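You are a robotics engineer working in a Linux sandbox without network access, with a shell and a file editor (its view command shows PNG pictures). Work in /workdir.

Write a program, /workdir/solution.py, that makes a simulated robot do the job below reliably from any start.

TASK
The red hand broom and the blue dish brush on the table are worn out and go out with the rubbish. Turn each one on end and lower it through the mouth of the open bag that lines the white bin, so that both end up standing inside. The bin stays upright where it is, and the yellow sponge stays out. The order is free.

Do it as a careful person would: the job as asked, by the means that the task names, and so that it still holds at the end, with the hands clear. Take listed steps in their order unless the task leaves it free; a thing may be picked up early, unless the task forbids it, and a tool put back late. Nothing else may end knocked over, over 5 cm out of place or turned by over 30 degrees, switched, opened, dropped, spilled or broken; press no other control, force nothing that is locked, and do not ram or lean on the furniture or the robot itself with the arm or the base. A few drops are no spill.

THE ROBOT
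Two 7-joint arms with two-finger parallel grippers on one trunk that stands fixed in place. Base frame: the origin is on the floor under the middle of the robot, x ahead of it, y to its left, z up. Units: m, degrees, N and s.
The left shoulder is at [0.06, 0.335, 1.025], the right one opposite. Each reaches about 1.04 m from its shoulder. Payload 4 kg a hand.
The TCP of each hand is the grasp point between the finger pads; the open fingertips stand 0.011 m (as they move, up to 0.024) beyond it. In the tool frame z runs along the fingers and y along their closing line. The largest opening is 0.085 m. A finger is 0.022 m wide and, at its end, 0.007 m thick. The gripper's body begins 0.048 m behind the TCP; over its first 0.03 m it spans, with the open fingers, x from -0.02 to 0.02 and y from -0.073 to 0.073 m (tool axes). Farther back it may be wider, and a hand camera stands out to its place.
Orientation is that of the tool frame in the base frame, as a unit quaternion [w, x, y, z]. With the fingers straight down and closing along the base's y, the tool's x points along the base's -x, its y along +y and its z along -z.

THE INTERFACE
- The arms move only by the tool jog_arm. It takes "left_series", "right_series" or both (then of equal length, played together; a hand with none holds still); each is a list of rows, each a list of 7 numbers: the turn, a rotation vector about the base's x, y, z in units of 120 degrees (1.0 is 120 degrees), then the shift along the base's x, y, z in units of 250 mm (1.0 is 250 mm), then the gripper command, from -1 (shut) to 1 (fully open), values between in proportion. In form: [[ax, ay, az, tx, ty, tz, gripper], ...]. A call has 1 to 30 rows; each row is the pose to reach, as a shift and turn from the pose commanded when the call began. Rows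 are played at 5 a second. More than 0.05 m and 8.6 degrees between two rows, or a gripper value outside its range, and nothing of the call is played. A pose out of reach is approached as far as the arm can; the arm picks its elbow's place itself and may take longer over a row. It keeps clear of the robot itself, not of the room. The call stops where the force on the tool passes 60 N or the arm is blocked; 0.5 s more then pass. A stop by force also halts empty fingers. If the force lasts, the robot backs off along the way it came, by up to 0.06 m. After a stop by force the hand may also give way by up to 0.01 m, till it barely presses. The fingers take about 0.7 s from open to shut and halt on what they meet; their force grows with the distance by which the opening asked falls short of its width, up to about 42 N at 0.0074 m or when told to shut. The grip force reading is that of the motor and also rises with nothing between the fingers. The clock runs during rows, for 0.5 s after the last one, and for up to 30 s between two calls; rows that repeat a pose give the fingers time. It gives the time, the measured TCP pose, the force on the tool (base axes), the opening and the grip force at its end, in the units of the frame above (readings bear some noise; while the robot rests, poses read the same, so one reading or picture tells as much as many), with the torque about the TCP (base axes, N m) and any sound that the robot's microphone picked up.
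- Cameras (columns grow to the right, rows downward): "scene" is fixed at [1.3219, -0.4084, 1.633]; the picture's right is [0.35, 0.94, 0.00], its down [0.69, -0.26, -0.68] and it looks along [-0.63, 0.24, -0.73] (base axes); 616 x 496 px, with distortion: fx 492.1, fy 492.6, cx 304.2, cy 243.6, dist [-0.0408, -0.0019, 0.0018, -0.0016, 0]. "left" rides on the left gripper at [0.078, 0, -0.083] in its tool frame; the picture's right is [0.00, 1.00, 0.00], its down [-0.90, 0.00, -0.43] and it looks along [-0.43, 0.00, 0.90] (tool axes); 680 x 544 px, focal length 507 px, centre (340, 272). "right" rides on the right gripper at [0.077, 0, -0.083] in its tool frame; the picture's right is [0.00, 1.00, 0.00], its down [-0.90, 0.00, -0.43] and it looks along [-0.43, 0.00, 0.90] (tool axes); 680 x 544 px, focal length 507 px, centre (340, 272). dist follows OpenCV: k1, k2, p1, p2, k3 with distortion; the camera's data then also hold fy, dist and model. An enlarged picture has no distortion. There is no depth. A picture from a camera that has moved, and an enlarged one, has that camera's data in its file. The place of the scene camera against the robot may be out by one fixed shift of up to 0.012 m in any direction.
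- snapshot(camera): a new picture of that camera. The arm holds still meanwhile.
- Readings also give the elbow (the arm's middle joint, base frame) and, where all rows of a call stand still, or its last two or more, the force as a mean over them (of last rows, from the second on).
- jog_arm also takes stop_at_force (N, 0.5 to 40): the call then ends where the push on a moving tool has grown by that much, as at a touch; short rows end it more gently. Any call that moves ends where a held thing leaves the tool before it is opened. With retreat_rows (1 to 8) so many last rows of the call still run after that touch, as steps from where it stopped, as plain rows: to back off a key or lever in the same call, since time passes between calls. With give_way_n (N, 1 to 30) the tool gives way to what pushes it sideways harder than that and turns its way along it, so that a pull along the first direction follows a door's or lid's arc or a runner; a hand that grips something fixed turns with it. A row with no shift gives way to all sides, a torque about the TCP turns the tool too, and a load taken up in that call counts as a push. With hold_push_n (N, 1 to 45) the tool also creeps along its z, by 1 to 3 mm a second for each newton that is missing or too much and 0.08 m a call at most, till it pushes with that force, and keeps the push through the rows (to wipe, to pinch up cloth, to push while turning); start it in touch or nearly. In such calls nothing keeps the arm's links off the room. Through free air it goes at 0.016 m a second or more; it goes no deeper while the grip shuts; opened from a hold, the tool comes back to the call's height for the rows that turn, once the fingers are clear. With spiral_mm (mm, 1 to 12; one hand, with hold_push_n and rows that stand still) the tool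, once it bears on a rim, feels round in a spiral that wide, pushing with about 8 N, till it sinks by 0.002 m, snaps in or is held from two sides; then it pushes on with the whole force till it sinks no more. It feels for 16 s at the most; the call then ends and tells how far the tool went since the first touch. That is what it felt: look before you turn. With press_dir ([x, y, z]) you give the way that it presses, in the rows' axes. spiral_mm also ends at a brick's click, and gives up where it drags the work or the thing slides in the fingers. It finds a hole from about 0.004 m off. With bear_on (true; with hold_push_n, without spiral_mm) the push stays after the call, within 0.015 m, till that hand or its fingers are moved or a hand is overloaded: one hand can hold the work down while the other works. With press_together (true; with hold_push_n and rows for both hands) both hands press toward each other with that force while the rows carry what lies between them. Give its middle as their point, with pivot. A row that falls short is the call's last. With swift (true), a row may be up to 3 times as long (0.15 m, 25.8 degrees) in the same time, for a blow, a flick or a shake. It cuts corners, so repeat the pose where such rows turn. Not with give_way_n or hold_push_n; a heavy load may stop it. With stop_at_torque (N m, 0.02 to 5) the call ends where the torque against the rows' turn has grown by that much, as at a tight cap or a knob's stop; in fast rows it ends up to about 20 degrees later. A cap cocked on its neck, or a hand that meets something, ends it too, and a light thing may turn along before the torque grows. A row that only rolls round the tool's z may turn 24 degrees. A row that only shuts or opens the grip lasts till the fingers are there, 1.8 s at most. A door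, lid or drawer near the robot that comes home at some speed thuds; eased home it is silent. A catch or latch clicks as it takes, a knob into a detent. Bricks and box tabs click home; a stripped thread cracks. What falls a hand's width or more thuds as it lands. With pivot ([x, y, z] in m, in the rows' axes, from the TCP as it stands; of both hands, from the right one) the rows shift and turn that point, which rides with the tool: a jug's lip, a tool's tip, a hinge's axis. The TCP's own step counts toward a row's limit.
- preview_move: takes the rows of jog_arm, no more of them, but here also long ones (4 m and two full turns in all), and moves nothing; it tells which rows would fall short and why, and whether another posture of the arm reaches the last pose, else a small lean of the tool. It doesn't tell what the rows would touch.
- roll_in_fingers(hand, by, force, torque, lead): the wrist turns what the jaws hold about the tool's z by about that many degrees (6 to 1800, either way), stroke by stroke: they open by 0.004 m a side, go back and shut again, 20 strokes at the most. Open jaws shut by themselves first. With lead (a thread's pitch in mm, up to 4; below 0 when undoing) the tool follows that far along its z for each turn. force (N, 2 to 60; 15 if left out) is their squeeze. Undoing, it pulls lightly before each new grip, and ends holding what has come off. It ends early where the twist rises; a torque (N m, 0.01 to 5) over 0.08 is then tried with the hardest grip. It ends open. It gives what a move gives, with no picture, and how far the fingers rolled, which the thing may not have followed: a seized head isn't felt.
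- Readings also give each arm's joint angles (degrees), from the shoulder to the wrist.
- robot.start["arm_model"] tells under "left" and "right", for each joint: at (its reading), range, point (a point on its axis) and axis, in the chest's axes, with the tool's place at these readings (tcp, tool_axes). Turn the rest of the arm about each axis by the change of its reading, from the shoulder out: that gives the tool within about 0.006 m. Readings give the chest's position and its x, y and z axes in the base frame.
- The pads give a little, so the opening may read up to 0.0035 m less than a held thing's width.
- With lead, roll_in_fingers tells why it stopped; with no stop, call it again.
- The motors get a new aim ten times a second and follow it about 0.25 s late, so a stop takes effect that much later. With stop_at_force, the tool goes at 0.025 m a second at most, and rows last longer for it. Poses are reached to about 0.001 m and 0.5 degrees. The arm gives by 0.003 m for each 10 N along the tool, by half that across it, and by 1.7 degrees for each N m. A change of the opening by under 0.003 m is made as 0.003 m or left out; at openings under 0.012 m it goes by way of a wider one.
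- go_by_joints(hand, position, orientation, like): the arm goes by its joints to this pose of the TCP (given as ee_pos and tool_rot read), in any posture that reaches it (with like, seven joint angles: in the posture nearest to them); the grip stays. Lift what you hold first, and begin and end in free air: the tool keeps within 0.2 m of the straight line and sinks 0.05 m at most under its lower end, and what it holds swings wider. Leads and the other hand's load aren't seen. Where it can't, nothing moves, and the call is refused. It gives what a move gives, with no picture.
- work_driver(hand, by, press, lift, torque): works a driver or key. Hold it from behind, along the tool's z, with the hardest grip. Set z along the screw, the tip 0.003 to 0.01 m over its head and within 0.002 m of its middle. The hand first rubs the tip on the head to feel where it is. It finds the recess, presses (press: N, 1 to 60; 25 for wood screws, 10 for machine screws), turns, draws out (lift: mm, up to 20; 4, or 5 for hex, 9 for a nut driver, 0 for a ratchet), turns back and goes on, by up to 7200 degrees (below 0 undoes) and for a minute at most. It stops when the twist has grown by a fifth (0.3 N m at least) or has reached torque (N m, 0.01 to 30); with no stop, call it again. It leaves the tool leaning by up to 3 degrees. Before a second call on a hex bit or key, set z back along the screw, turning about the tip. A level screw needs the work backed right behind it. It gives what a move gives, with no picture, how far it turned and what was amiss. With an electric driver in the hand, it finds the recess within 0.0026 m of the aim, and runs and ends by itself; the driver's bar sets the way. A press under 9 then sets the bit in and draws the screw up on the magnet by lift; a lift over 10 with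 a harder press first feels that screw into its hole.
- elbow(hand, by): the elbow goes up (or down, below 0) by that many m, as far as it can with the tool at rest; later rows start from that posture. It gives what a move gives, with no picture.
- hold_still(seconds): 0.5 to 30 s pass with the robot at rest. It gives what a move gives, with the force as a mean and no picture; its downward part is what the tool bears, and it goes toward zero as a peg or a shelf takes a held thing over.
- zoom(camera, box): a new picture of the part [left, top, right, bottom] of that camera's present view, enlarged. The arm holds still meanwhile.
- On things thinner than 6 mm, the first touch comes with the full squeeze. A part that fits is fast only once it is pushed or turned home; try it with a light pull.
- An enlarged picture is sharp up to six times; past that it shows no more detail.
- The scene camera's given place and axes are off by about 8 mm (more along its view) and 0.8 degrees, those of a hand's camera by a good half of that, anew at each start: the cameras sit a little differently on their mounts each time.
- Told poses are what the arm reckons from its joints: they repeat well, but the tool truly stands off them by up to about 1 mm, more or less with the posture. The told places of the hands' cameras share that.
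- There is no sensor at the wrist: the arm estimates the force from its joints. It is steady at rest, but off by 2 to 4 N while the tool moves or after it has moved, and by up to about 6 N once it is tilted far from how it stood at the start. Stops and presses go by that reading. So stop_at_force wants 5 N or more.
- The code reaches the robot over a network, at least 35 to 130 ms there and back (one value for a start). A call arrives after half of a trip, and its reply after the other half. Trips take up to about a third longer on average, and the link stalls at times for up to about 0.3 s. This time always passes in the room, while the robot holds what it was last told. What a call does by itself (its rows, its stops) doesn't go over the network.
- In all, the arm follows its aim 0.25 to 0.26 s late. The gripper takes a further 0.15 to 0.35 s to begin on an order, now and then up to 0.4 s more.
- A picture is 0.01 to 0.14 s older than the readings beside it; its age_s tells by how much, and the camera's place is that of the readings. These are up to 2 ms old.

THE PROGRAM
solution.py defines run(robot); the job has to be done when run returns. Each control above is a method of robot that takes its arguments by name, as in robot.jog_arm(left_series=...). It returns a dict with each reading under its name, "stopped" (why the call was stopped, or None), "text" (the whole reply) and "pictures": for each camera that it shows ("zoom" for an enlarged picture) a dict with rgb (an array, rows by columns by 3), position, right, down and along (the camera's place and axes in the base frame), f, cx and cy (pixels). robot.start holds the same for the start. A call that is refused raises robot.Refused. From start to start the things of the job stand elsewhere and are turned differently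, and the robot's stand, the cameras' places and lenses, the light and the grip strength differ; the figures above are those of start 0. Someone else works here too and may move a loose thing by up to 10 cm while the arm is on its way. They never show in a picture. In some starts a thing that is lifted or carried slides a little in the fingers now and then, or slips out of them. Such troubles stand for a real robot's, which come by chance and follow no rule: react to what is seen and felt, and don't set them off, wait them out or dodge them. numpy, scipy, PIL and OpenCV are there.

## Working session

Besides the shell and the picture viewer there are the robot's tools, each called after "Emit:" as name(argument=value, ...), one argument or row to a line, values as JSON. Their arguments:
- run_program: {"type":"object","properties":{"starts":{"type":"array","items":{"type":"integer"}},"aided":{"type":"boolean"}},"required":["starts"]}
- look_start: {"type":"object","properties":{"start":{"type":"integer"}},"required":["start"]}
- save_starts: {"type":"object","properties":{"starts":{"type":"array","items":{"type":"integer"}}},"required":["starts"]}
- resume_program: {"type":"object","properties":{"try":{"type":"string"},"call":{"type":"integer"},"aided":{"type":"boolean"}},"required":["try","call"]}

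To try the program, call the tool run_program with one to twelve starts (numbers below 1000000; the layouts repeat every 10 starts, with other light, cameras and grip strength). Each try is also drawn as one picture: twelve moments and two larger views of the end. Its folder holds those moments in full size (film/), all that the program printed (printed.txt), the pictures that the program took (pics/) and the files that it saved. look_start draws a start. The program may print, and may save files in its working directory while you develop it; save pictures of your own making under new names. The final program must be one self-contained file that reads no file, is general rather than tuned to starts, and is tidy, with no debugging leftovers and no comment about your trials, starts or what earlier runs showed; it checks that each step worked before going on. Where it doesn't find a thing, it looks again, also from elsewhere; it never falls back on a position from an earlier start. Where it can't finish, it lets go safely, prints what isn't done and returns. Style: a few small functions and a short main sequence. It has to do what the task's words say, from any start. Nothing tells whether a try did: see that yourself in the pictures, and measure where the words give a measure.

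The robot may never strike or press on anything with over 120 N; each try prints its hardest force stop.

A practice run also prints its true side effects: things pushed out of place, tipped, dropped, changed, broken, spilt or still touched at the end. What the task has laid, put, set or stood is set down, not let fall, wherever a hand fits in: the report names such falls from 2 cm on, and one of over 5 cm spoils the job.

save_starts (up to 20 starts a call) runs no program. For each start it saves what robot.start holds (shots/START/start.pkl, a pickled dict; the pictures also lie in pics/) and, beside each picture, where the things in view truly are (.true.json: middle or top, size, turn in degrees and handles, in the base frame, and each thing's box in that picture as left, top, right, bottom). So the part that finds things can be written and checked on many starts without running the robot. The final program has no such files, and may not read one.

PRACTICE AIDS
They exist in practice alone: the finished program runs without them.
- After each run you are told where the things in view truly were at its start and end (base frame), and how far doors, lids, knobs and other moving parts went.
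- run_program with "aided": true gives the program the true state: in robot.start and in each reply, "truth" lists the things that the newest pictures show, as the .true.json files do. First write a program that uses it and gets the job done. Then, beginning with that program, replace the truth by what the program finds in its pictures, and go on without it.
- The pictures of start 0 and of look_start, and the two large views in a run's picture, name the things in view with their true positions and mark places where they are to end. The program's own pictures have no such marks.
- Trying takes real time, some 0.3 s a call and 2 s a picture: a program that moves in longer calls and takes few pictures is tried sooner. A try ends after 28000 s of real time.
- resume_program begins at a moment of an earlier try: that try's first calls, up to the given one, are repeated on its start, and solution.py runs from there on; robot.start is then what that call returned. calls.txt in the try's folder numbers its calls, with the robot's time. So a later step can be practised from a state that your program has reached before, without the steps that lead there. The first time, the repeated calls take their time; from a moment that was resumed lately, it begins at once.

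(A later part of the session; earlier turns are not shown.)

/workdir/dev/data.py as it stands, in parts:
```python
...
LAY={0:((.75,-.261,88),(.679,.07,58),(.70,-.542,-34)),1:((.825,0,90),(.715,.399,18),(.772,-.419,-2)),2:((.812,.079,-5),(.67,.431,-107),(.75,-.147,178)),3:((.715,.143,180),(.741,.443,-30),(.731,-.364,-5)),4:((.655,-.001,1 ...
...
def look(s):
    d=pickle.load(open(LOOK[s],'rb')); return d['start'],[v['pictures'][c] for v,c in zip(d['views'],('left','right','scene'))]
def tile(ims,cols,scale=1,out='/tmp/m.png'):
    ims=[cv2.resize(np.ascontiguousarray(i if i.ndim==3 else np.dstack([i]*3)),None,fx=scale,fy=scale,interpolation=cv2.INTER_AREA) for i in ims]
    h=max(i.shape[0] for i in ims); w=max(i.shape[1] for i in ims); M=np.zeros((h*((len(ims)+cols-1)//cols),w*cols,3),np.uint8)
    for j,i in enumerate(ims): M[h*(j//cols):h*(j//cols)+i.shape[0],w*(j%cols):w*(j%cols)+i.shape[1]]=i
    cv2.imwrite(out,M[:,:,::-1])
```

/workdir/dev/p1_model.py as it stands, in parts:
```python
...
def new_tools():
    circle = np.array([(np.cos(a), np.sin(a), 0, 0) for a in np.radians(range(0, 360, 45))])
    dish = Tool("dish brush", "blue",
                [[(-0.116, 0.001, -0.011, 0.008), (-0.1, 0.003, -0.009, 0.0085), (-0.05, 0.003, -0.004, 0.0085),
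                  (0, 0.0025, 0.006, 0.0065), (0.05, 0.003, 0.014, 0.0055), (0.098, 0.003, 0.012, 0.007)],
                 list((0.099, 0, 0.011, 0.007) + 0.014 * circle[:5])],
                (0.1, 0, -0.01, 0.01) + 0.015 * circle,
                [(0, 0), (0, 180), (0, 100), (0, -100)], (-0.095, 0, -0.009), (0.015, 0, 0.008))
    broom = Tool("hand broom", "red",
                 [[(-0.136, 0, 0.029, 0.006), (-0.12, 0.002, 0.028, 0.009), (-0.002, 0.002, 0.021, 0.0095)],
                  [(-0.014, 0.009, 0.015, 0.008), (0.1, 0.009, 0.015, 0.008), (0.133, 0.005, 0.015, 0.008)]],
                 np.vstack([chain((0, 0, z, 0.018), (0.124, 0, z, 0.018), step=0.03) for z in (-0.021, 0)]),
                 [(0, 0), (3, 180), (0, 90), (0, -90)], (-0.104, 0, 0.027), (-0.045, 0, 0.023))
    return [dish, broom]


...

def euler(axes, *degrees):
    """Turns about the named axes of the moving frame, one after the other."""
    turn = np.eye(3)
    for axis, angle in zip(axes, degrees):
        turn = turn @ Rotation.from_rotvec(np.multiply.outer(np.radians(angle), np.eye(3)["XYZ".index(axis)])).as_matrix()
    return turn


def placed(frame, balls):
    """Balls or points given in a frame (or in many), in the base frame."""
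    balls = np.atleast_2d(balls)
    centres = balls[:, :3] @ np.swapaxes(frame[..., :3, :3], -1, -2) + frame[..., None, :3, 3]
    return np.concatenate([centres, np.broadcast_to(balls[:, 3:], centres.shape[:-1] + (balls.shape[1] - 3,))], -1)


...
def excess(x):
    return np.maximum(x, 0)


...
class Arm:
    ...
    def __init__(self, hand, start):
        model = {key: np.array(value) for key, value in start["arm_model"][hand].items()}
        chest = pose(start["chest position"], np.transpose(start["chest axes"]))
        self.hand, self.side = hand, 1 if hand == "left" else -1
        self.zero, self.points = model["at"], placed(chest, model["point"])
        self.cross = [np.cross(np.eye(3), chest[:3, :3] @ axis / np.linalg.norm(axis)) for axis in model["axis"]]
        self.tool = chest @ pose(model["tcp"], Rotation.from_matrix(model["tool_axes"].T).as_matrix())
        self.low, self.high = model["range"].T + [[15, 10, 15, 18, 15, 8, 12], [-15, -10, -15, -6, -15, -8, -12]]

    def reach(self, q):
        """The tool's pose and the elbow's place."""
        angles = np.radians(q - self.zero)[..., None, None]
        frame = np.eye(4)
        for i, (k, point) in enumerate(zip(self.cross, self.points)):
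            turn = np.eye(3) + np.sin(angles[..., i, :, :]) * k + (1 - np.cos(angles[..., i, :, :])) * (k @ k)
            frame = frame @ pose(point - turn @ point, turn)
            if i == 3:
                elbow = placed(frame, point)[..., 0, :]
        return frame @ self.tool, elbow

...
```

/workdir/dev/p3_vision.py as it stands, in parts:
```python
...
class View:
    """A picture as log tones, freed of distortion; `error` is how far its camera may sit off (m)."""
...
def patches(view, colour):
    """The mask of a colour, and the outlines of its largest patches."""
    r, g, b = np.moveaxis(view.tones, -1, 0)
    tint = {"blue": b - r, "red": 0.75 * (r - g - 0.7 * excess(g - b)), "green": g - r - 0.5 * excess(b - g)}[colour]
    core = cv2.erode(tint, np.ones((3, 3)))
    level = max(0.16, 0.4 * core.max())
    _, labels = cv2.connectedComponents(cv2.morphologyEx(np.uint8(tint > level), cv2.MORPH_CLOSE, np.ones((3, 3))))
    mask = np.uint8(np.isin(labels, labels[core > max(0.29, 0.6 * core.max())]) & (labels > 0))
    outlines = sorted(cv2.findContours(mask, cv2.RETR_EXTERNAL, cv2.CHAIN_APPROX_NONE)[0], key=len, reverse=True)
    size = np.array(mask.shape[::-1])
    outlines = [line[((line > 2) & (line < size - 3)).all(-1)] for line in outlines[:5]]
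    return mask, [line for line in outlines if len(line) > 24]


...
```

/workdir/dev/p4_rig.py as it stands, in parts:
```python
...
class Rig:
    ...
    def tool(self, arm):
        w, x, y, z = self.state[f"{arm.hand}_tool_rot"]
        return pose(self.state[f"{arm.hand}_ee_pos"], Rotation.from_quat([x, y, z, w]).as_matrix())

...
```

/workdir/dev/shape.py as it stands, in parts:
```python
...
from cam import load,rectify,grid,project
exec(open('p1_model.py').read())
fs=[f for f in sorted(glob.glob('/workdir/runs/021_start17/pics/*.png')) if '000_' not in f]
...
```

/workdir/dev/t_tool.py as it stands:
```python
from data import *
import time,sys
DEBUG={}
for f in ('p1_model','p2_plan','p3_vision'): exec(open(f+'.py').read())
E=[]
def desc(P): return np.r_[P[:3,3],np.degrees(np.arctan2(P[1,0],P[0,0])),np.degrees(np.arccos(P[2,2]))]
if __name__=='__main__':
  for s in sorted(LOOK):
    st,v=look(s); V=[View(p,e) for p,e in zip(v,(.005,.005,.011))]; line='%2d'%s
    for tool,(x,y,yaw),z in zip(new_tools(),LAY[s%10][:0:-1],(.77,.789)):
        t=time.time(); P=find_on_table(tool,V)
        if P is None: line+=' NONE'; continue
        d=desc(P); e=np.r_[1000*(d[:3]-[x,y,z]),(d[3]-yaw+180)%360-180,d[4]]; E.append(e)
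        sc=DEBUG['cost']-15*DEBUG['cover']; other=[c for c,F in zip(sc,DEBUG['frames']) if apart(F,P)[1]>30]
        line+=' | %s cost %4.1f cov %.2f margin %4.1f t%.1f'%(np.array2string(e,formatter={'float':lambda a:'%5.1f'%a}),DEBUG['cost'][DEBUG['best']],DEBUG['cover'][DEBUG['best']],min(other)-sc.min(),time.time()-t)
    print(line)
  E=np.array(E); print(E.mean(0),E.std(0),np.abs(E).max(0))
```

```bash
cd /workdir/dev; python3 - <<'EOF'
s=open('p1_model.py').read()
a=s.index('def euler('); b=s.index('def placed(')
s=s[:a]+'''def about(axis, degrees):
    """Turns about a unit axis."""
    k, angle = np.cross(np.eye(3), axis), np.radians(degrees)[..., None, None]
    return np.eye(3) + np.sin(angle) * k + (1 - np.cos(angle)) * (k @ k)


def euler(axes, *degrees):
    """Turns about the named axes of the moving frame, one after the other."""
    turn = np.eye(3)
    for axis, angle in zip(axes, degrees):
        turn = turn @ about(np.eye(3)["XYZ".index(axis)], angle)
    return turn


'''+s[b:]
s=s.replace('''        self.cross = [np.cross(np.eye(3), chest[:3, :3] @ axis / np.linalg.norm(axis)) for axis in model["axis"]]
''','''        self.axes = [chest[:3, :3] @ axis / np.linalg.norm(axis) for axis in model["axis"]]
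''').replace('''        angles = np.radians(q - self.zero)[..., None, None]
        frame = np.eye(4)
        for i, (k, point) in enumerate(zip(self.cross, self.points)):
            turn = np.eye(3) + np.sin(angles[..., i, :, :]) * k + (1 - np.cos(angles[..., i, :, :])) * (k @ k)
''','''        frame = np.eye(4)
        for i, (axis, point) in enumerate(zip(self.axes, self.points)):
            turn = about(axis, q[..., i] - self.zero[i])
''')
open('p1_model.py','w').write(s)
EOF
python3 t_tool.py
```

```text
 0 | [  5.0   2.0  -0.0   0.6   0.0] cost  7.4 cov 1.00 margin  3.9 t0.2 | [  7.7  -1.3   0.0  -0.3   0.0] cost  4.5 cov 1.00 margin 18.4 t0.5
 1 | [  5.0   0.7  -0.0   0.6   0.0] cost  7.4 cov 1.00 margin  0.4 t0.2 | [  7.1   7.3   4.2   0.5 177.0] cost  2.5 cov 1.00 margin  0.9 t0.2
 2 | [-43.7   5.9  -0.4 179.9 180.0] cost 11.8 cov 0.59 margin  0.2 t0.5 | [ -3.0   2.3   0.0   0.3   0.0] cost  3.4 cov 1.00 margin 10.0 t0.2
 3 | [  8.2   2.0  -0.0  -0.4   0.0] cost  5.7 cov 1.00 margin  3.7 t0.2 | [  0.7  -5.3   0.0   0.3   0.1] cost  4.4 cov 1.00 margin 13.8 t0.2
 4 | [  6.5   8.8  -0.5   3.2 180.0] cost  8.6 cov 1.00 margin  0.0 t0.2 | [ -0.1   6.4   0.0   0.3   0.0] cost  3.0 cov 1.00 margin  6.3 t0.2
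 5 | [ -3.7   6.3  -0.0   0.5   0.0] cost  8.7 cov 1.00 margin  4.3 t0.2 | [  1.8  -0.2  -0.0  -0.3   0.0] cost  2.6 cov 1.00 margin 10.6 t0.2
 6 | [ -7.9  -0.5   0.0  -0.8   0.0] cost  7.0 cov 0.77 margin  2.2 t0.3 | [ -9.1   6.9   0.0   0.5   0.0] cost  6.6 cov 1.00 margin 14.5 t0.2
 7 | [  7.6  10.0  -0.0  -0.3   0.0] cost  8.2 cov 0.98 margin  4.1 t0.4 | [  5.4  -3.4  -0.0   0.4   0.0] cost  4.8 cov 1.00 margin  9.7 t0.2
 8 | [  3.7  14.8   0.0   2.7   0.0] cost  6.9 cov 0.86 margin  0.1 t0.6 | [ -1.1   6.4   0.0   0.7   0.0] cost  5.4 cov 1.00 margin  6.9 t0.2
 9 | [  5.8   0.9   0.0   0.8   0.0] cost  9.6 cov 1.00 margin  3.8 t0.2 | [  5.3   7.5   0.0   0.1   0.0] cost  3.4 cov 1.00 margin 15.8 t0.2
10 | [  3.0   5.9   0.0   1.2   0.0] cost  8.5 cov 1.00 margin  3.1 t0.2 | [  7.9   7.5   0.0  -0.3   0.1] cost  4.0 cov 1.00 margin 13.2 t0.5
11 | [  7.6   4.0  -0.0  -0.3   0.0] cost  7.0 cov 1.00 margin  3.7 t0.2 | [ 10.2   5.9  -0.0   0.0   0.0] cost 19.0 cov 1.00 margin  8.1 t0.3
12 NONE | [ -1.1  -4.0   0.0   1.1   0.0] cost  4.8 cov 1.00 margin 18.5 t0.2
13 | [  3.3   8.9   0.0   0.4   0.0] cost  9.0 cov 1.00 margin  0.5 t0.2 | [  8.3  -1.5   0.0  -0.5   0.0] cost  5.2 cov 1.00 margin 12.3 t0.2
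14 | [  4.6   1.3  -0.0   0.7   0.0] cost  9.8 cov 0.97 margin  0.2 t0.2 | [ -9.3  -5.3  -0.0   0.5   0.0] cost  2.7 cov 1.00 margin  3.7 t0.2
15 | [ -1.9   4.5  -0.0  -0.2   0.0] cost  9.2 cov 1.00 margin  3.1 t0.2 | [ -4.4  -3.8  -0.0   0.4   0.0] cost  3.7 cov 1.00 margin 10.2 t0.2
16 | [ -3.5   3.5  -0.0   0.4   0.0] cost  5.2 cov 1.00 margin  2.5 t0.2 | [ -0.4  -1.3  -0.0   0.5   0.0] cost  4.7 cov 1.00 margin 12.9 t0.2
17 | [ -2.9  12.0  -0.0   0.1   0.0] cost  9.4 cov 1.00 margin  6.9 t0.4 | [  0.6  -0.1   0.0   0.2   0.0] cost  5.4 cov 1.00 margin 13.7 t0.3
18 | [ -0.6   8.2   0.0   3.2   0.0] cost  7.0 cov 0.62 margin  1.3 t0.6 | [ -1.8   4.4   0.0   1.0   0.0] cost  4.7 cov 1.00 margin 12.2 t0.2
19 | [  9.0  -7.3   0.0   0.7   0.0] cost  7.6 cov 1.00 margin  4.1 t0.2 | [  0.5   0.7  -0.0  -0.1   0.0] cost  2.5 cov 1.00 margin  9.5 t0.2
20 | [  0.9   4.3   0.0   1.7   0.0] cost 12.1 cov 0.94 margin  4.5 t0.2 | [  0.5   4.8   0.0  -0.4   0.1] cost  6.1 cov 1.00 margin 14.0 t0.5
22 | [ -0.3   8.7   0.0   0.8   0.0] cost 12.3 cov 0.80 margin  3.4 t0.4 | [  2.9  -3.2   0.0   0.7   0.0] cost  3.9 cov 1.00 margin 14.6 t0.2
24 | [-28.9  14.2  -0.0   1.5   0.0] cost  8.6 cov 0.74 margin  1.4 t0.4 | [ -0.3   3.8  -0.0  -0.2   0.1] cost  3.2 cov 1.00 margin 10.9 t0.2
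25 | [  5.3   2.7   0.0  -0.4   0.0] cost  7.3 cov 1.00 margin  8.0 t0.2 | [ -1.9   1.3   0.0  -0.2   0.0] cost  3.0 cov 1.00 margin  9.7 t0.2
[ 0.178  3.352  0.075  4.292 11.441] [ 9.162  5.04   0.623 25.907 43.753] [ 43.749  14.764   4.248 179.909 179.998]
```

```bash
cd /workdir/dev; cat > v_mask.py <<'EOF'
from t_tool import *
ims=[]; k=int(sys.argv[1])
for s in map(int,sys.argv[2:]):
    st,v=look(s); tool=new_tools()[k]; x,y,yaw=LAY[s%10][2-k]
    for p in v:
        V=View(p,.005); mask,lines=patches(V,tool.colour); d=V.matrix@(np.array([x,y,.78])-V.position); u,w=(d[:2]/d[2]).astype(int)
        if not(0<u<700 and 0<w<540): continue
        im=np.uint8(255*(np.clip(np.exp(V.tones)-3,0,255)/255)**.5); im=cv2.resize(im,None,fx=2,fy=2)
        for l in lines: im[2*l[:,1],2*l[:,0]]=(0,255,0)
        im=np.pad(im,((220,220),(220,220),(0,0)))[2*w:2*w+440,2*u:2*u+440].copy(); cv2.putText(im,str(s),(5,20),0,.7,(255,0,0),2); ims.append(im)
tile(ims,4)
EOF
python3 v_mask.py 0 2 12 24 8 4
```

```text
(no output)
```

View /tmp/m.png

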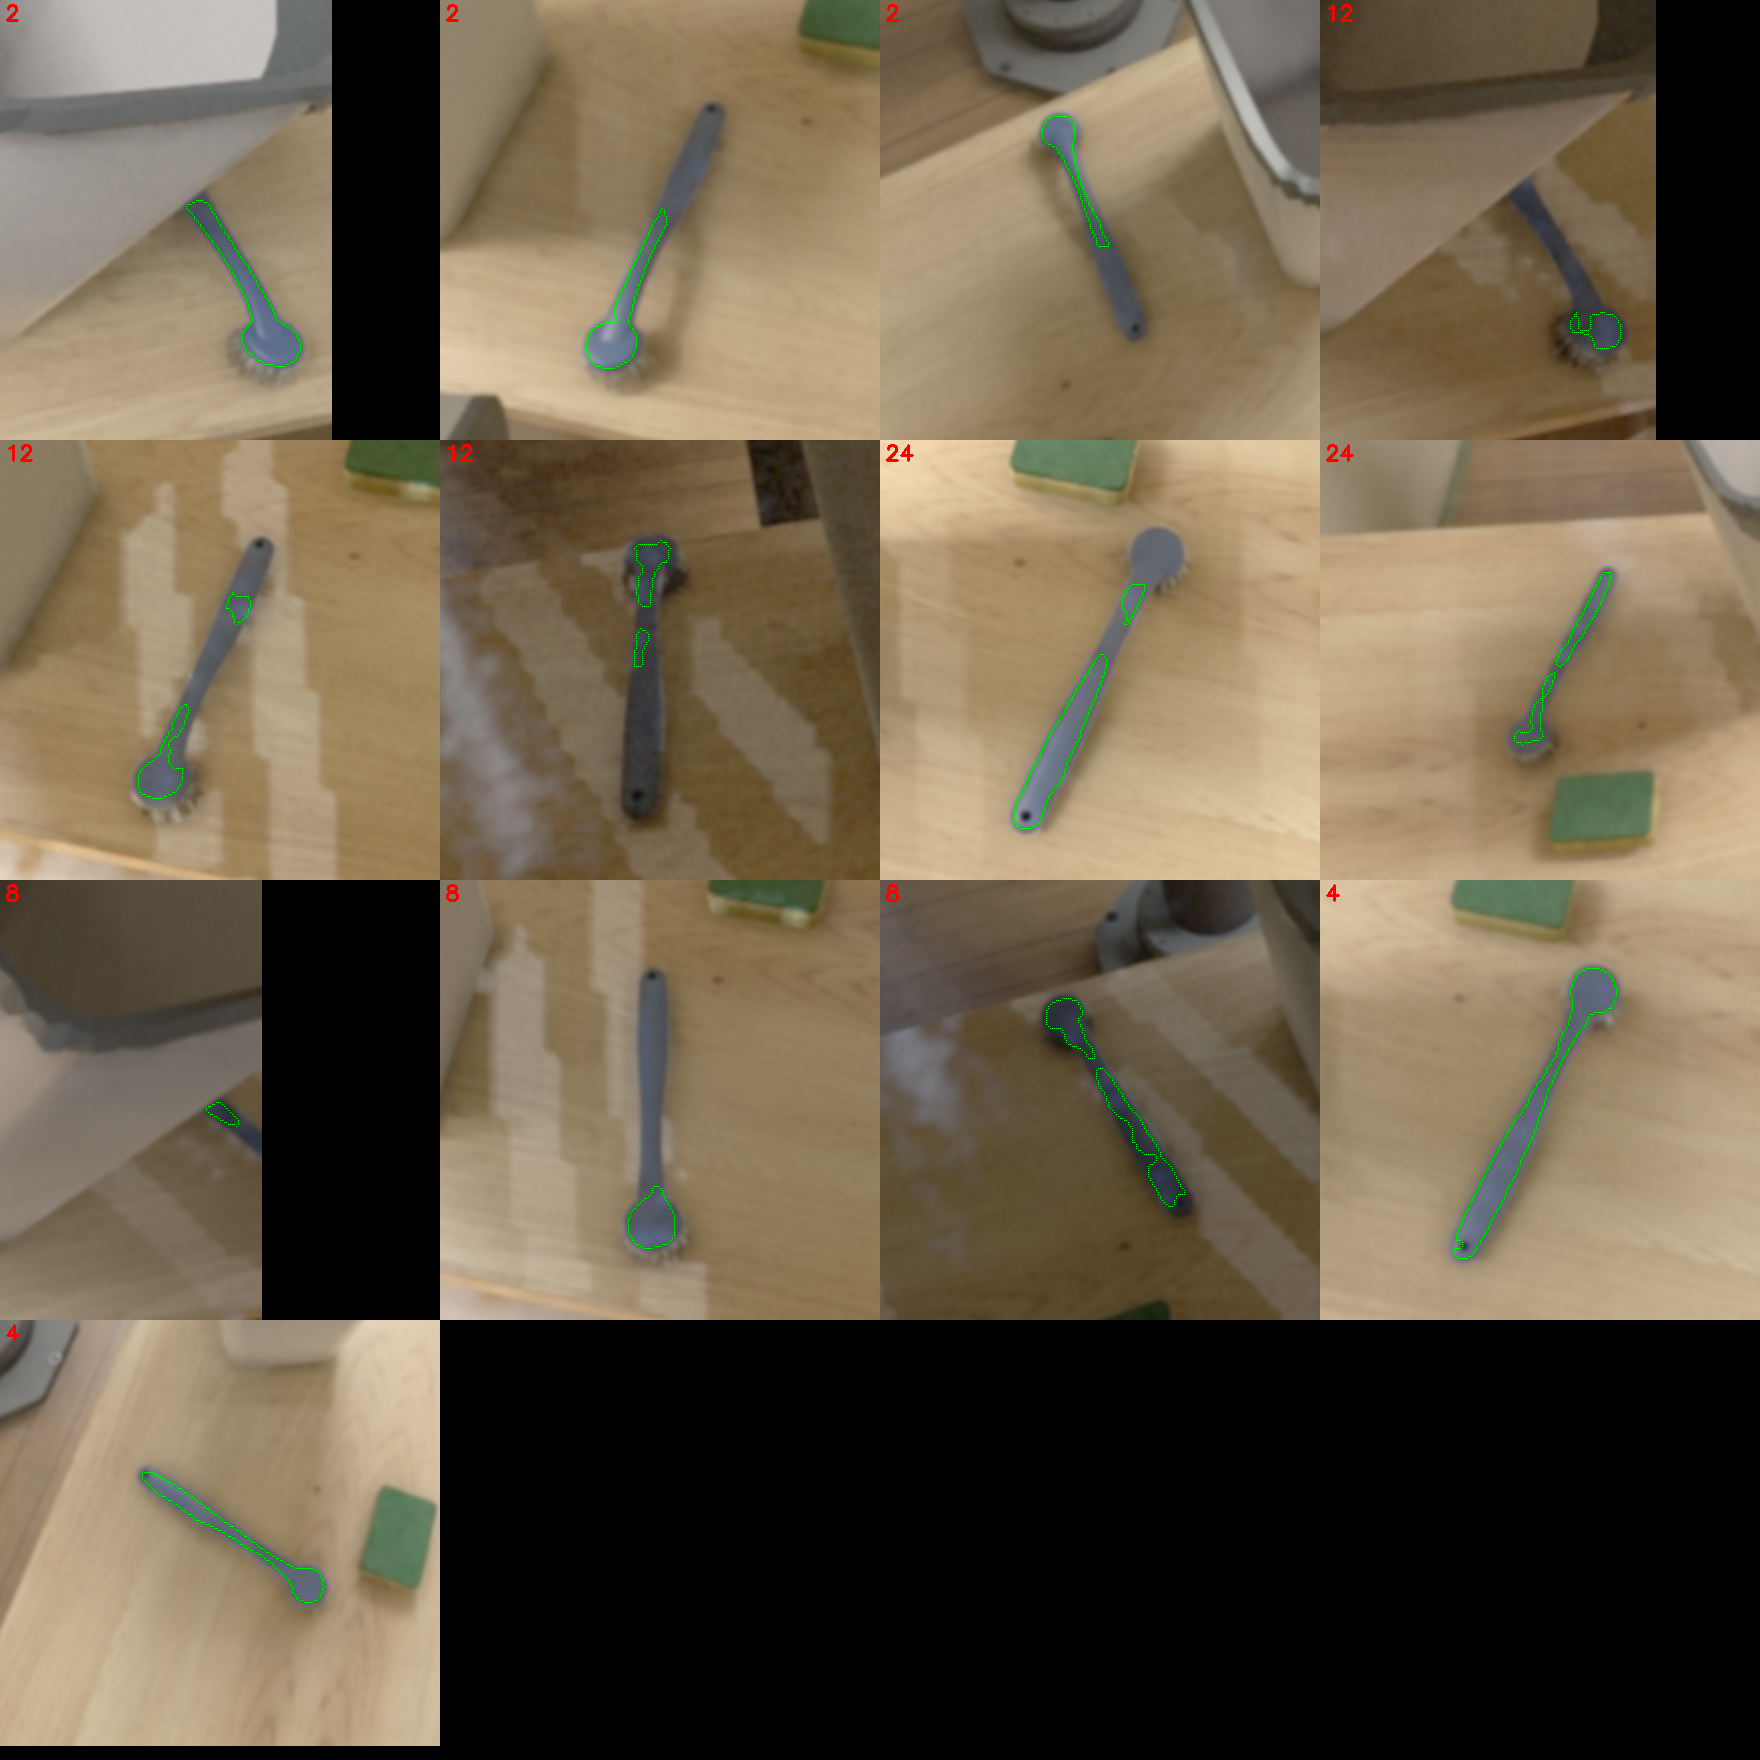

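```bash
cd /workdir/dev; python3 - <<'EOF'
s=open('p3_vision.py').read()
a=s.index('    core = cv2.erode(tint'); b=s.index('    outlines = sorted(')
s=s[:a]+'''    contrast = cv2.morphologyEx(cv2.blur(tint, (3, 3)), cv2.MORPH_TOPHAT, np.ones((101, 101)))
    core = cv2.erode(tint, np.ones((3, 3)))
    sure = (core > max(0.29, 0.6 * core.max())) | ((core > 0) & (contrast > 1.1))
    likely = (tint > max(0.16, 0.4 * core.max())) | ((tint > -0.4) & (contrast > 0.72))
    _, labels = cv2.connectedComponents(cv2.morphologyEx(np.uint8(likely), cv2.MORPH_CLOSE, np.ones((3, 3))))
    mask = np.uint8(np.isin(labels, labels[sure]) & (labels > 0))
'''+s[b:]
open('p3_vision.py','w').write(s)
EOF
python3 t_tool.py; python3 v_mask.py 0 2 12 24 8 6
```

```text
 0 | [  4.5   1.7  -0.0  -0.0   0.0] cost  3.2 cov 1.00 margin  9.2 t0.3 | [  8.5  -0.4   0.0  -0.3   0.0] cost  7.3 cov 1.00 margin 17.1 t0.5
 1 | [  3.6   1.3   0.0   0.4   0.0] cost  2.8 cov 1.00 margin  4.9 t0.2 | [  7.1   7.3   4.2   0.5 177.0] cost  2.5 cov 1.00 margin  0.9 t0.2
 2 | [ -3.5   2.0  -0.0  -0.8   0.0] cost  6.7 cov 1.00 margin 15.2 t0.4 | [ -3.0   2.3   0.0   0.3   0.0] cost  3.4 cov 1.00 margin 10.0 t0.2
 3 | [  5.2  -0.3  -0.0  -0.7   0.0] cost  3.4 cov 1.00 margin  7.3 t0.2 | [  0.7  -5.3   0.0   0.3   0.1] cost  4.4 cov 1.00 margin 13.8 t0.2
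 4 | [  1.2   6.8  -0.0   0.1   0.0] cost  4.4 cov 1.00 margin  0.2 t0.2 | [  1.7   7.5  -0.0   0.3   0.0] cost 15.7 cov 1.00 margin  7.0 t0.3
 5 | [ -5.8   6.8  -0.0  -0.2   0.0] cost 13.0 cov 1.00 margin  9.5 t0.3 | [  1.8  -0.2  -0.0  -0.3   0.0] cost  2.6 cov 1.00 margin 10.6 t0.2
 6 | [ -7.5   2.5   0.0  -0.2   0.0] cost 21.6 cov 1.00 margin  8.9 t0.3 | [ -9.1   6.9   0.0   0.5   0.0] cost  6.6 cov 1.00 margin 14.5 t0.2
 7 | [  6.6   9.0   0.0   0.0   0.0] cost  5.3 cov 1.00 margin  8.5 t0.4 | [  5.4  -3.4  -0.0   0.4   0.0] cost  4.8 cov 1.00 margin  9.7 t0.2
 8 | [  1.4   9.4   0.0   0.6   0.0] cost 20.4 cov 1.00 margin  3.2 t0.7 | [ -1.1   6.4   0.0   0.7   0.0] cost  5.4 cov 1.00 margin  6.9 t0.2
 9 | [  4.0  -1.4   0.0   0.0   0.0] cost 12.3 cov 1.00 margin  7.8 t0.3 | [  5.3   7.5   0.0   0.1   0.0] cost  3.4 cov 1.00 margin 15.8 t0.2
10 | [  3.0   5.4   0.0   0.5   0.0] cost  6.3 cov 1.00 margin  4.4 t0.2 | [  7.3   7.2   0.0  -0.3   0.0] cost 24.6 cov 1.00 margin 15.1 t0.5
11 | [  3.7   2.1   0.0  -0.2   0.0] cost  5.4 cov 1.00 margin  6.5 t0.2 | [ 10.2   5.9  -0.0   0.0   0.0] cost 19.0 cov 1.00 margin  8.1 t0.3
12 | [  2.0   8.4   0.1  -0.0   0.1] cost 16.0 cov 1.00 margin 16.0 t0.5 | [ -1.1  -4.0   0.0   1.1   0.0] cost  4.8 cov 1.00 margin 18.5 t0.2
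13 | [  0.0   9.9   0.0  -0.4   0.0] cost  3.1 cov 1.00 margin  9.1 t0.2 | [  8.3  -1.5   0.0  -0.5   0.0] cost  5.2 cov 1.00 margin 12.3 t0.2
14 | [  0.6   1.3  -0.0   0.3   0.0] cost  4.3 cov 1.00 margin  2.9 t0.2 | [ -9.3  -5.3  -0.0   0.5   0.0] cost  2.7 cov 1.00 margin  3.7 t0.2
15 | [ -0.2   6.6  -0.0  -0.0   0.0] cost  5.5 cov 1.00 margin  8.4 t0.2 | [ -4.4  -3.8  -0.0   0.4   0.0] cost  3.7 cov 1.00 margin 10.2 t0.2
16 | [ -4.5   4.0  -0.0   0.3   0.0] cost  3.4 cov 1.00 margin  6.2 t0.2 | [ -0.4  -1.3  -0.0   0.5   0.0] cost  4.7 cov 1.00 margin 12.9 t0.3
17 | [ -3.4   9.0  -0.0   0.2   0.0] cost  5.9 cov 1.00 margin 11.5 t0.5 | [  0.6  -0.1   0.0   0.2   0.0] cost  5.4 cov 1.00 margin 13.7 t0.3
18 | [  1.2   4.8   0.0   0.1   0.0] cost 11.7 cov 1.00 margin  8.5 t0.5 | [ -1.8   4.4   0.0   1.0   0.0] cost  4.7 cov 1.00 margin 12.2 t0.2
19 | [  6.7  -9.3   0.0   0.8   0.0] cost 16.1 cov 1.00 margin 10.5 t0.4 | [  0.5   0.7  -0.0  -0.1   0.0] cost  2.5 cov 1.00 margin  9.5 t0.2
20 | [ -5.4   1.1   0.1   0.1   0.0] cost  6.5 cov 1.00 margin 13.9 t0.2 | [  0.5   4.8   0.0  -0.4   0.1] cost  6.1 cov 1.00 margin 14.0 t0.4
22 | [  5.1   5.5   0.0  -0.7   0.0] cost  9.7 cov 1.00 margin 13.6 t0.6 | [  3.1  -2.6   0.0   0.7   0.0] cost  7.2 cov 1.00 margin 13.4 t0.3
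24 | [ -2.9   5.9  -0.0  -0.0   0.0] cost  4.4 cov 1.00 margin  9.3 t0.3 | [ -0.3   3.8  -0.0  -0.2   0.1] cost  3.2 cov 1.00 margin 10.9 t0.3
25 | [  5.8   1.2   0.0   0.0   0.0] cost 13.2 cov 1.00 margin  9.9 t0.3 | [ -2.0  -0.1   0.0  -0.1   0.0] cost  5.9 cov 1.00 margin  9.1 t0.3
[1.035 2.718 0.1   0.113 3.708] [ 4.584  4.47   0.606  0.419 25.278] [ 10.16    9.881   4.248   1.051 177.007]
```

View /tmp/m.png

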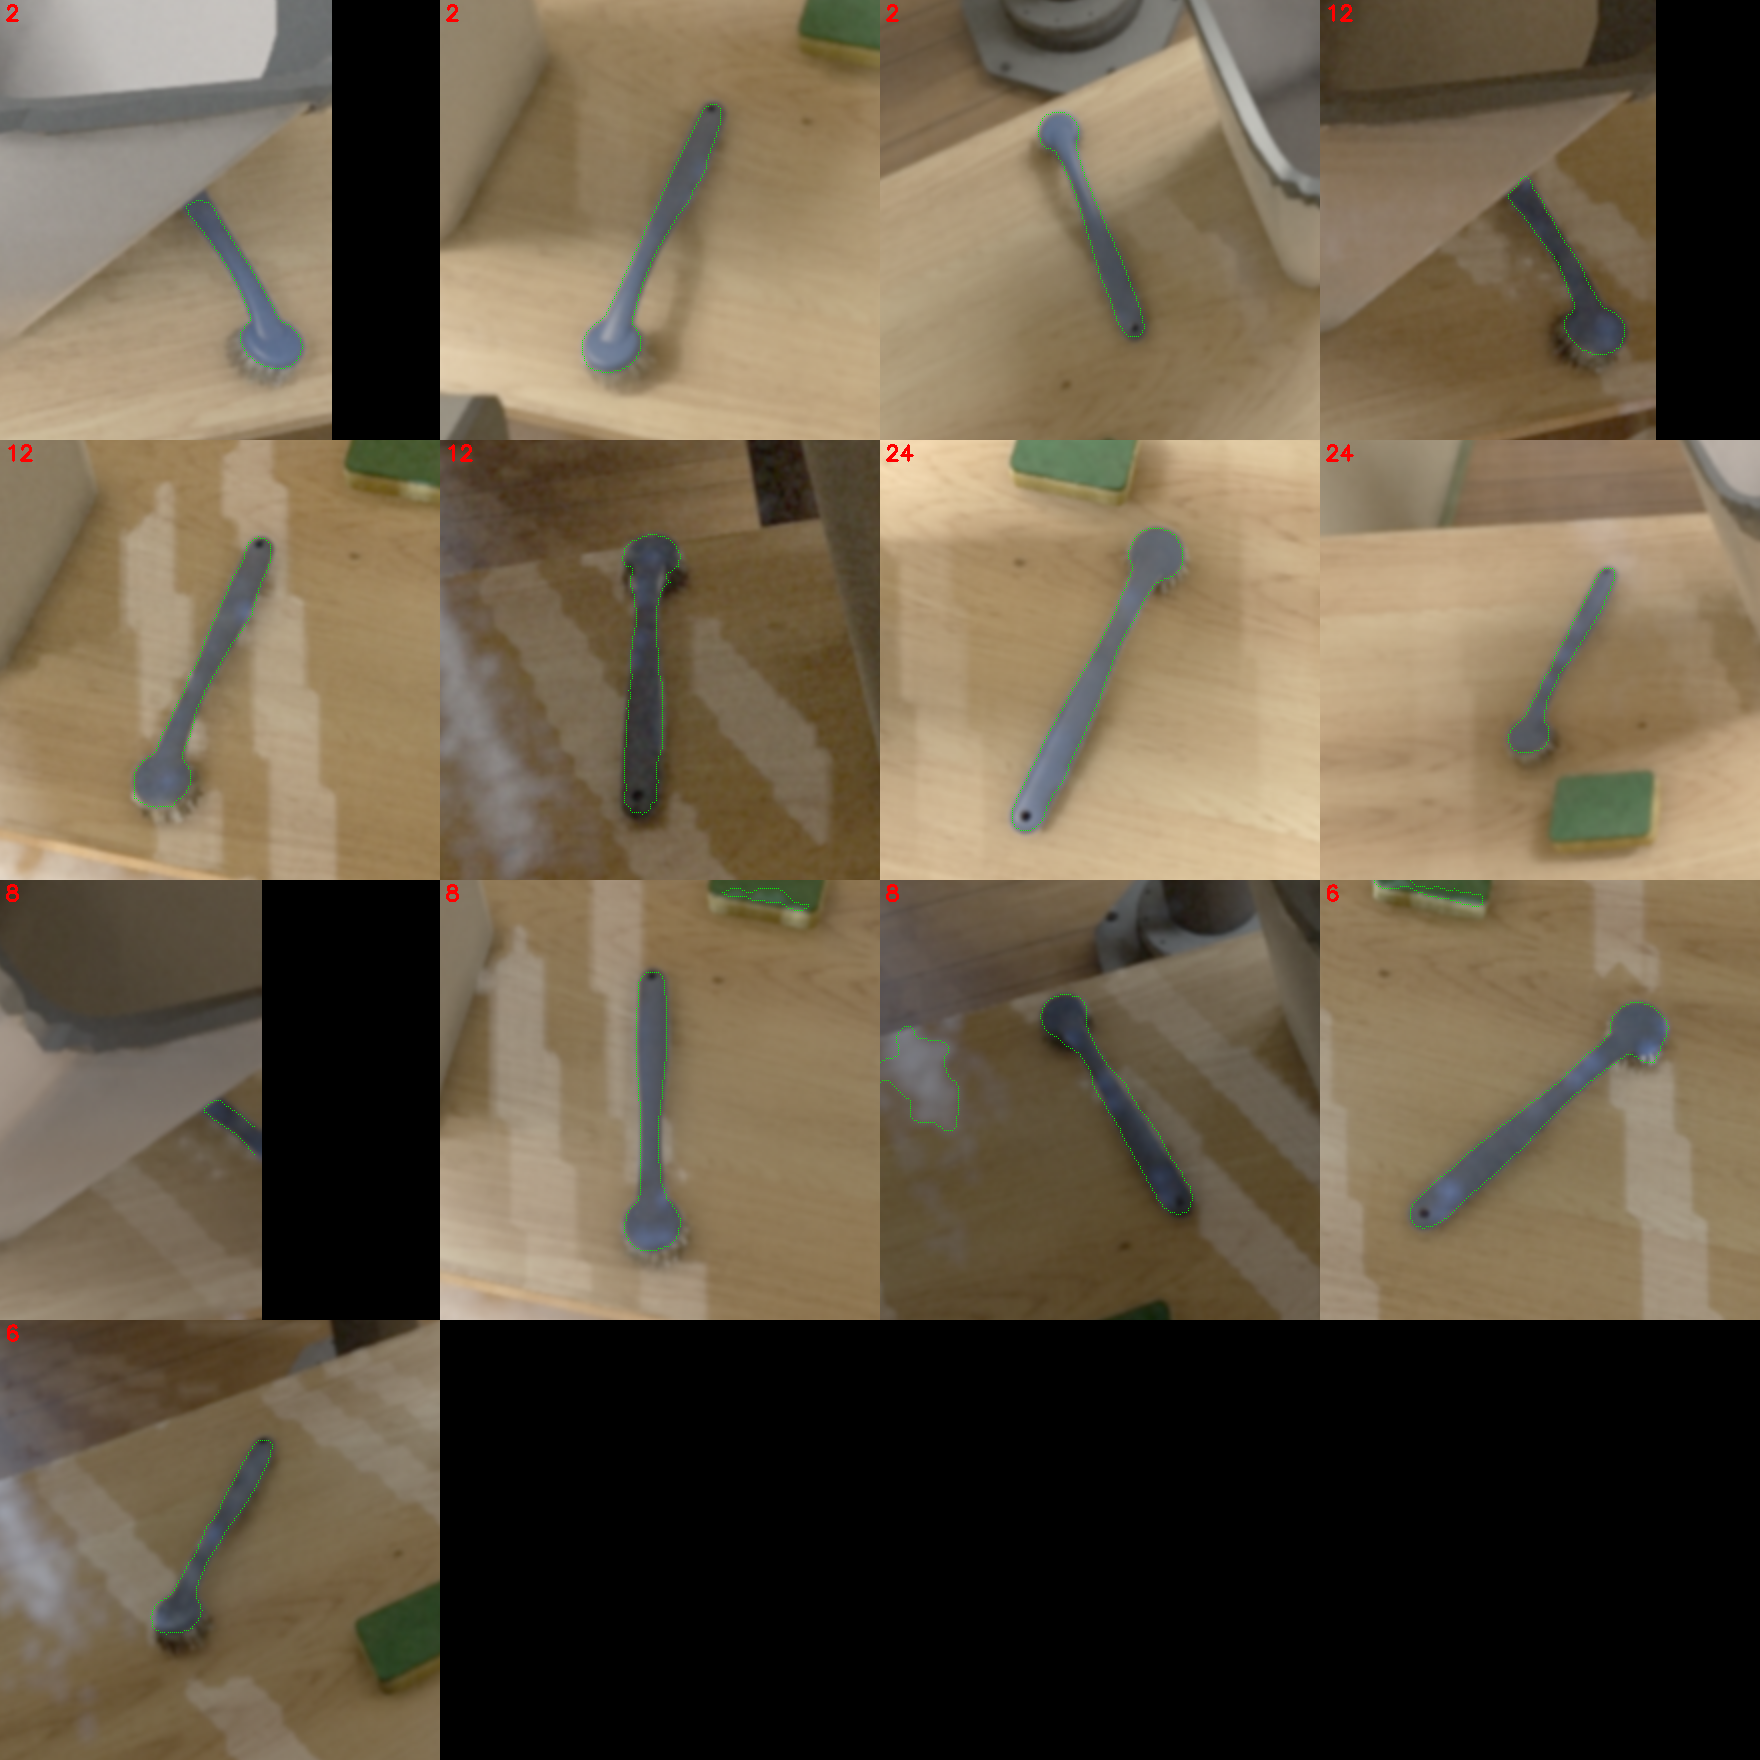

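```bash
cd /workdir/dev; python3 - <<'EOF'
s=open('p1_model.py').read()
s=s.replace('[(0, 0), (0, 180), (0, 100), (0, -100)]','[(0, 0), (8, 180), (3, 85), (3, -85)]').replace('[(0, 0), (3, 180), (0, 90), (0, -90)]','[(0, 0), (-3, 180), (0, 90), (0, -90)]')
open('p1_model.py','w').write(s)
s=open('p3_vision.py').read()
s=s.replace('''    tint = {"blue": b - r, "red": 0.75 * (r - g - 0.7 * excess(g - b)), "green": g - r - 0.5 * excess(b - g)}[colour]
''','''    green = g - np.maximum(r, b)
    tint = {"blue": b - r - 2 * excess(green), "red": 0.75 * (r - g - 0.7 * excess(g - b)), "green": 1.5 * green}[colour]
''')
open('p3_vision.py','w').write(s)
EOF
python3 t_tool.py | cut -c1-170; python3 v_mask.py 1 1 10 4 11
```

```text
 0 | [  4.5   1.7  -0.0  -0.0   0.0] cost  3.2 cov 1.00 margin  5.1 t0.3 | [  8.5  -0.4   0.0  -0.3   0.0] cost  7.3 cov 1.00 margin 21.6 t0.5
 1 | [  3.6   1.3   0.0   0.4   0.0] cost  2.8 cov 1.00 margin  2.7 t0.3 | [  2.6   6.7  -0.0  -0.0   0.0] cost  3.5 cov 1.00 margin  1.9 t0.3
 2 | [ -3.5   2.0  -0.0  -0.8   0.0] cost  6.7 cov 1.00 margin 10.1 t0.5 | [ -3.0   2.3   0.0   0.3   0.0] cost  3.4 cov 1.00 margin 10.0 t0.3
 3 | [  5.2  -0.3  -0.0  -0.7   0.0] cost  3.4 cov 1.00 margin  2.9 t0.3 | [  0.7  -5.3   0.0   0.3   0.1] cost  4.4 cov 1.00 margin 13.3 t0.3
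 4 | [  5.7   7.7  -6.5   0.8 172.0] cost  3.9 cov 1.00 margin  0.5 t0.3 | [  1.7   7.5  -0.0   0.3   0.0] cost 15.7 cov 1.00 margin  8.9 t0.3
 5 | [ -5.8   6.8  -0.0  -0.3   0.0] cost  3.7 cov 1.00 margin  9.0 t0.3 | [  1.8  -0.2  -0.0  -0.3   0.0] cost  2.6 cov 1.00 margin 10.6 t0.3
 6 | [ -6.9   1.2   0.0  -0.2   0.0] cost 18.3 cov 1.00 margin  8.0 t0.3 | [ -9.1   6.9   0.0   0.5   0.0] cost  6.6 cov 1.00 margin 14.5 t0.3
 7 | [  6.6   9.0   0.0   0.0   0.0] cost  5.3 cov 1.00 margin  7.4 t0.5 | [  5.4  -3.4  -0.0   0.4   0.0] cost  4.8 cov 1.00 margin  9.7 t0.2
 8 | [  2.1   9.5   0.0   0.5   0.0] cost 15.1 cov 1.00 margin  2.5 t0.6 | [ -1.1   6.4   0.0   0.7   0.0] cost  5.4 cov 1.00 margin  9.4 t0.3
 9 | [  4.2  -1.6   0.0   0.1   0.0] cost  2.8 cov 1.00 margin  7.7 t0.3 | [  5.3   7.5   0.0   0.1   0.0] cost  3.4 cov 1.00 margin 16.2 t0.3
10 | [  3.0   5.4   0.0   0.5   0.0] cost  6.3 cov 1.00 margin  2.0 t0.3 | [  7.3   7.2   0.0  -0.3   0.0] cost 24.6 cov 1.00 margin 18.5 t0.6
11 | [  3.7   2.1   0.0  -0.2   0.0] cost  5.4 cov 1.00 margin  3.4 t0.3 | [ 10.2   5.9  -0.0   0.0   0.0] cost 19.0 cov 1.00 margin 10.3 t0.4
12 | [  2.1   8.0   0.1   0.1   0.1] cost 11.7 cov 1.00 margin 16.6 t0.7 | [ -1.1  -4.0   0.0   1.1   0.0] cost  4.8 cov 1.00 margin 18.5 t0.3
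13 | [  0.0   9.9   0.0  -0.4   0.0] cost  3.1 cov 1.00 margin  4.1 t0.3 | [  8.3  -1.5   0.0  -0.5   0.0] cost  5.2 cov 1.00 margin 11.0 t0.3
14 | [  0.4   1.4  -0.0   0.3   0.0] cost  4.4 cov 1.00 margin  0.6 t0.3 | [ -9.3  -5.3  -0.0   0.5   0.0] cost  2.7 cov 1.00 margin  4.1 t0.3
15 | [ -0.2   6.6  -0.0  -0.0   0.0] cost  5.5 cov 1.00 margin  8.2 t0.3 | [ -4.4  -3.8  -0.0   0.4   0.0] cost  3.7 cov 1.00 margin 10.2 t0.3
16 | [ -4.5   4.0  -0.0   0.3   0.0] cost  3.4 cov 1.00 margin  2.8 t0.3 | [ -0.4  -1.3  -0.0   0.5   0.0] cost  4.7 cov 1.00 margin 12.9 t0.3
17 | [ -3.4   9.0  -0.0   0.2   0.0] cost  5.9 cov 1.00 margin 10.0 t0.6 | [  0.6  -0.1   0.0   0.2   0.0] cost  5.4 cov 1.00 margin 13.7 t0.4
18 | [  0.4   2.7   0.0   0.3   0.0] cost  6.1 cov 1.00 margin  6.4 t0.5 | [ -1.8   4.4   0.0   1.0   0.0] cost  4.7 cov 1.00 margin 12.1 t0.3
19 | [  7.3  -8.2   0.0   0.7   0.0] cost  2.3 cov 1.00 margin  9.1 t0.3 | [  0.5   0.7  -0.0  -0.1   0.0] cost  2.5 cov 1.00 margin  8.2 t0.3
20 | [ -5.4   1.1   0.1   0.1   0.0] cost  6.5 cov 1.00 margin  9.1 t0.3 | [  0.5   4.8   0.0  -0.4   0.1] cost  6.1 cov 1.00 margin 17.4 t0.5
22 | [  5.1   5.5   0.0  -0.7   0.0] cost  9.7 cov 1.00 margin 14.6 t0.7 | [  3.1  -2.6   0.0   0.7   0.0] cost  7.2 cov 1.00 margin 13.4 t0.3
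24 | [ -2.9   5.9  -0.0  -0.0   0.0] cost  4.4 cov 1.00 margin  5.6 t0.3 | [ -0.3   3.8  -0.0  -0.2   0.1] cost  3.2 cov 1.00 margin 11.2 t0.3
25 | [  5.6   1.4   0.0  -0.0   0.0] cost  4.2 cov 1.00 margin 11.7 t0.3 | [ -2.0  -0.1   0.0  -0.1   0.0] cost  5.9 cov 1.00 margin  9.1 t0.3
[ 1.056  2.671 -0.124  0.118  3.604] [ 4.548  4.411  0.932  0.425 24.564] [ 10.16    9.881   6.509   1.051 172.004]
```

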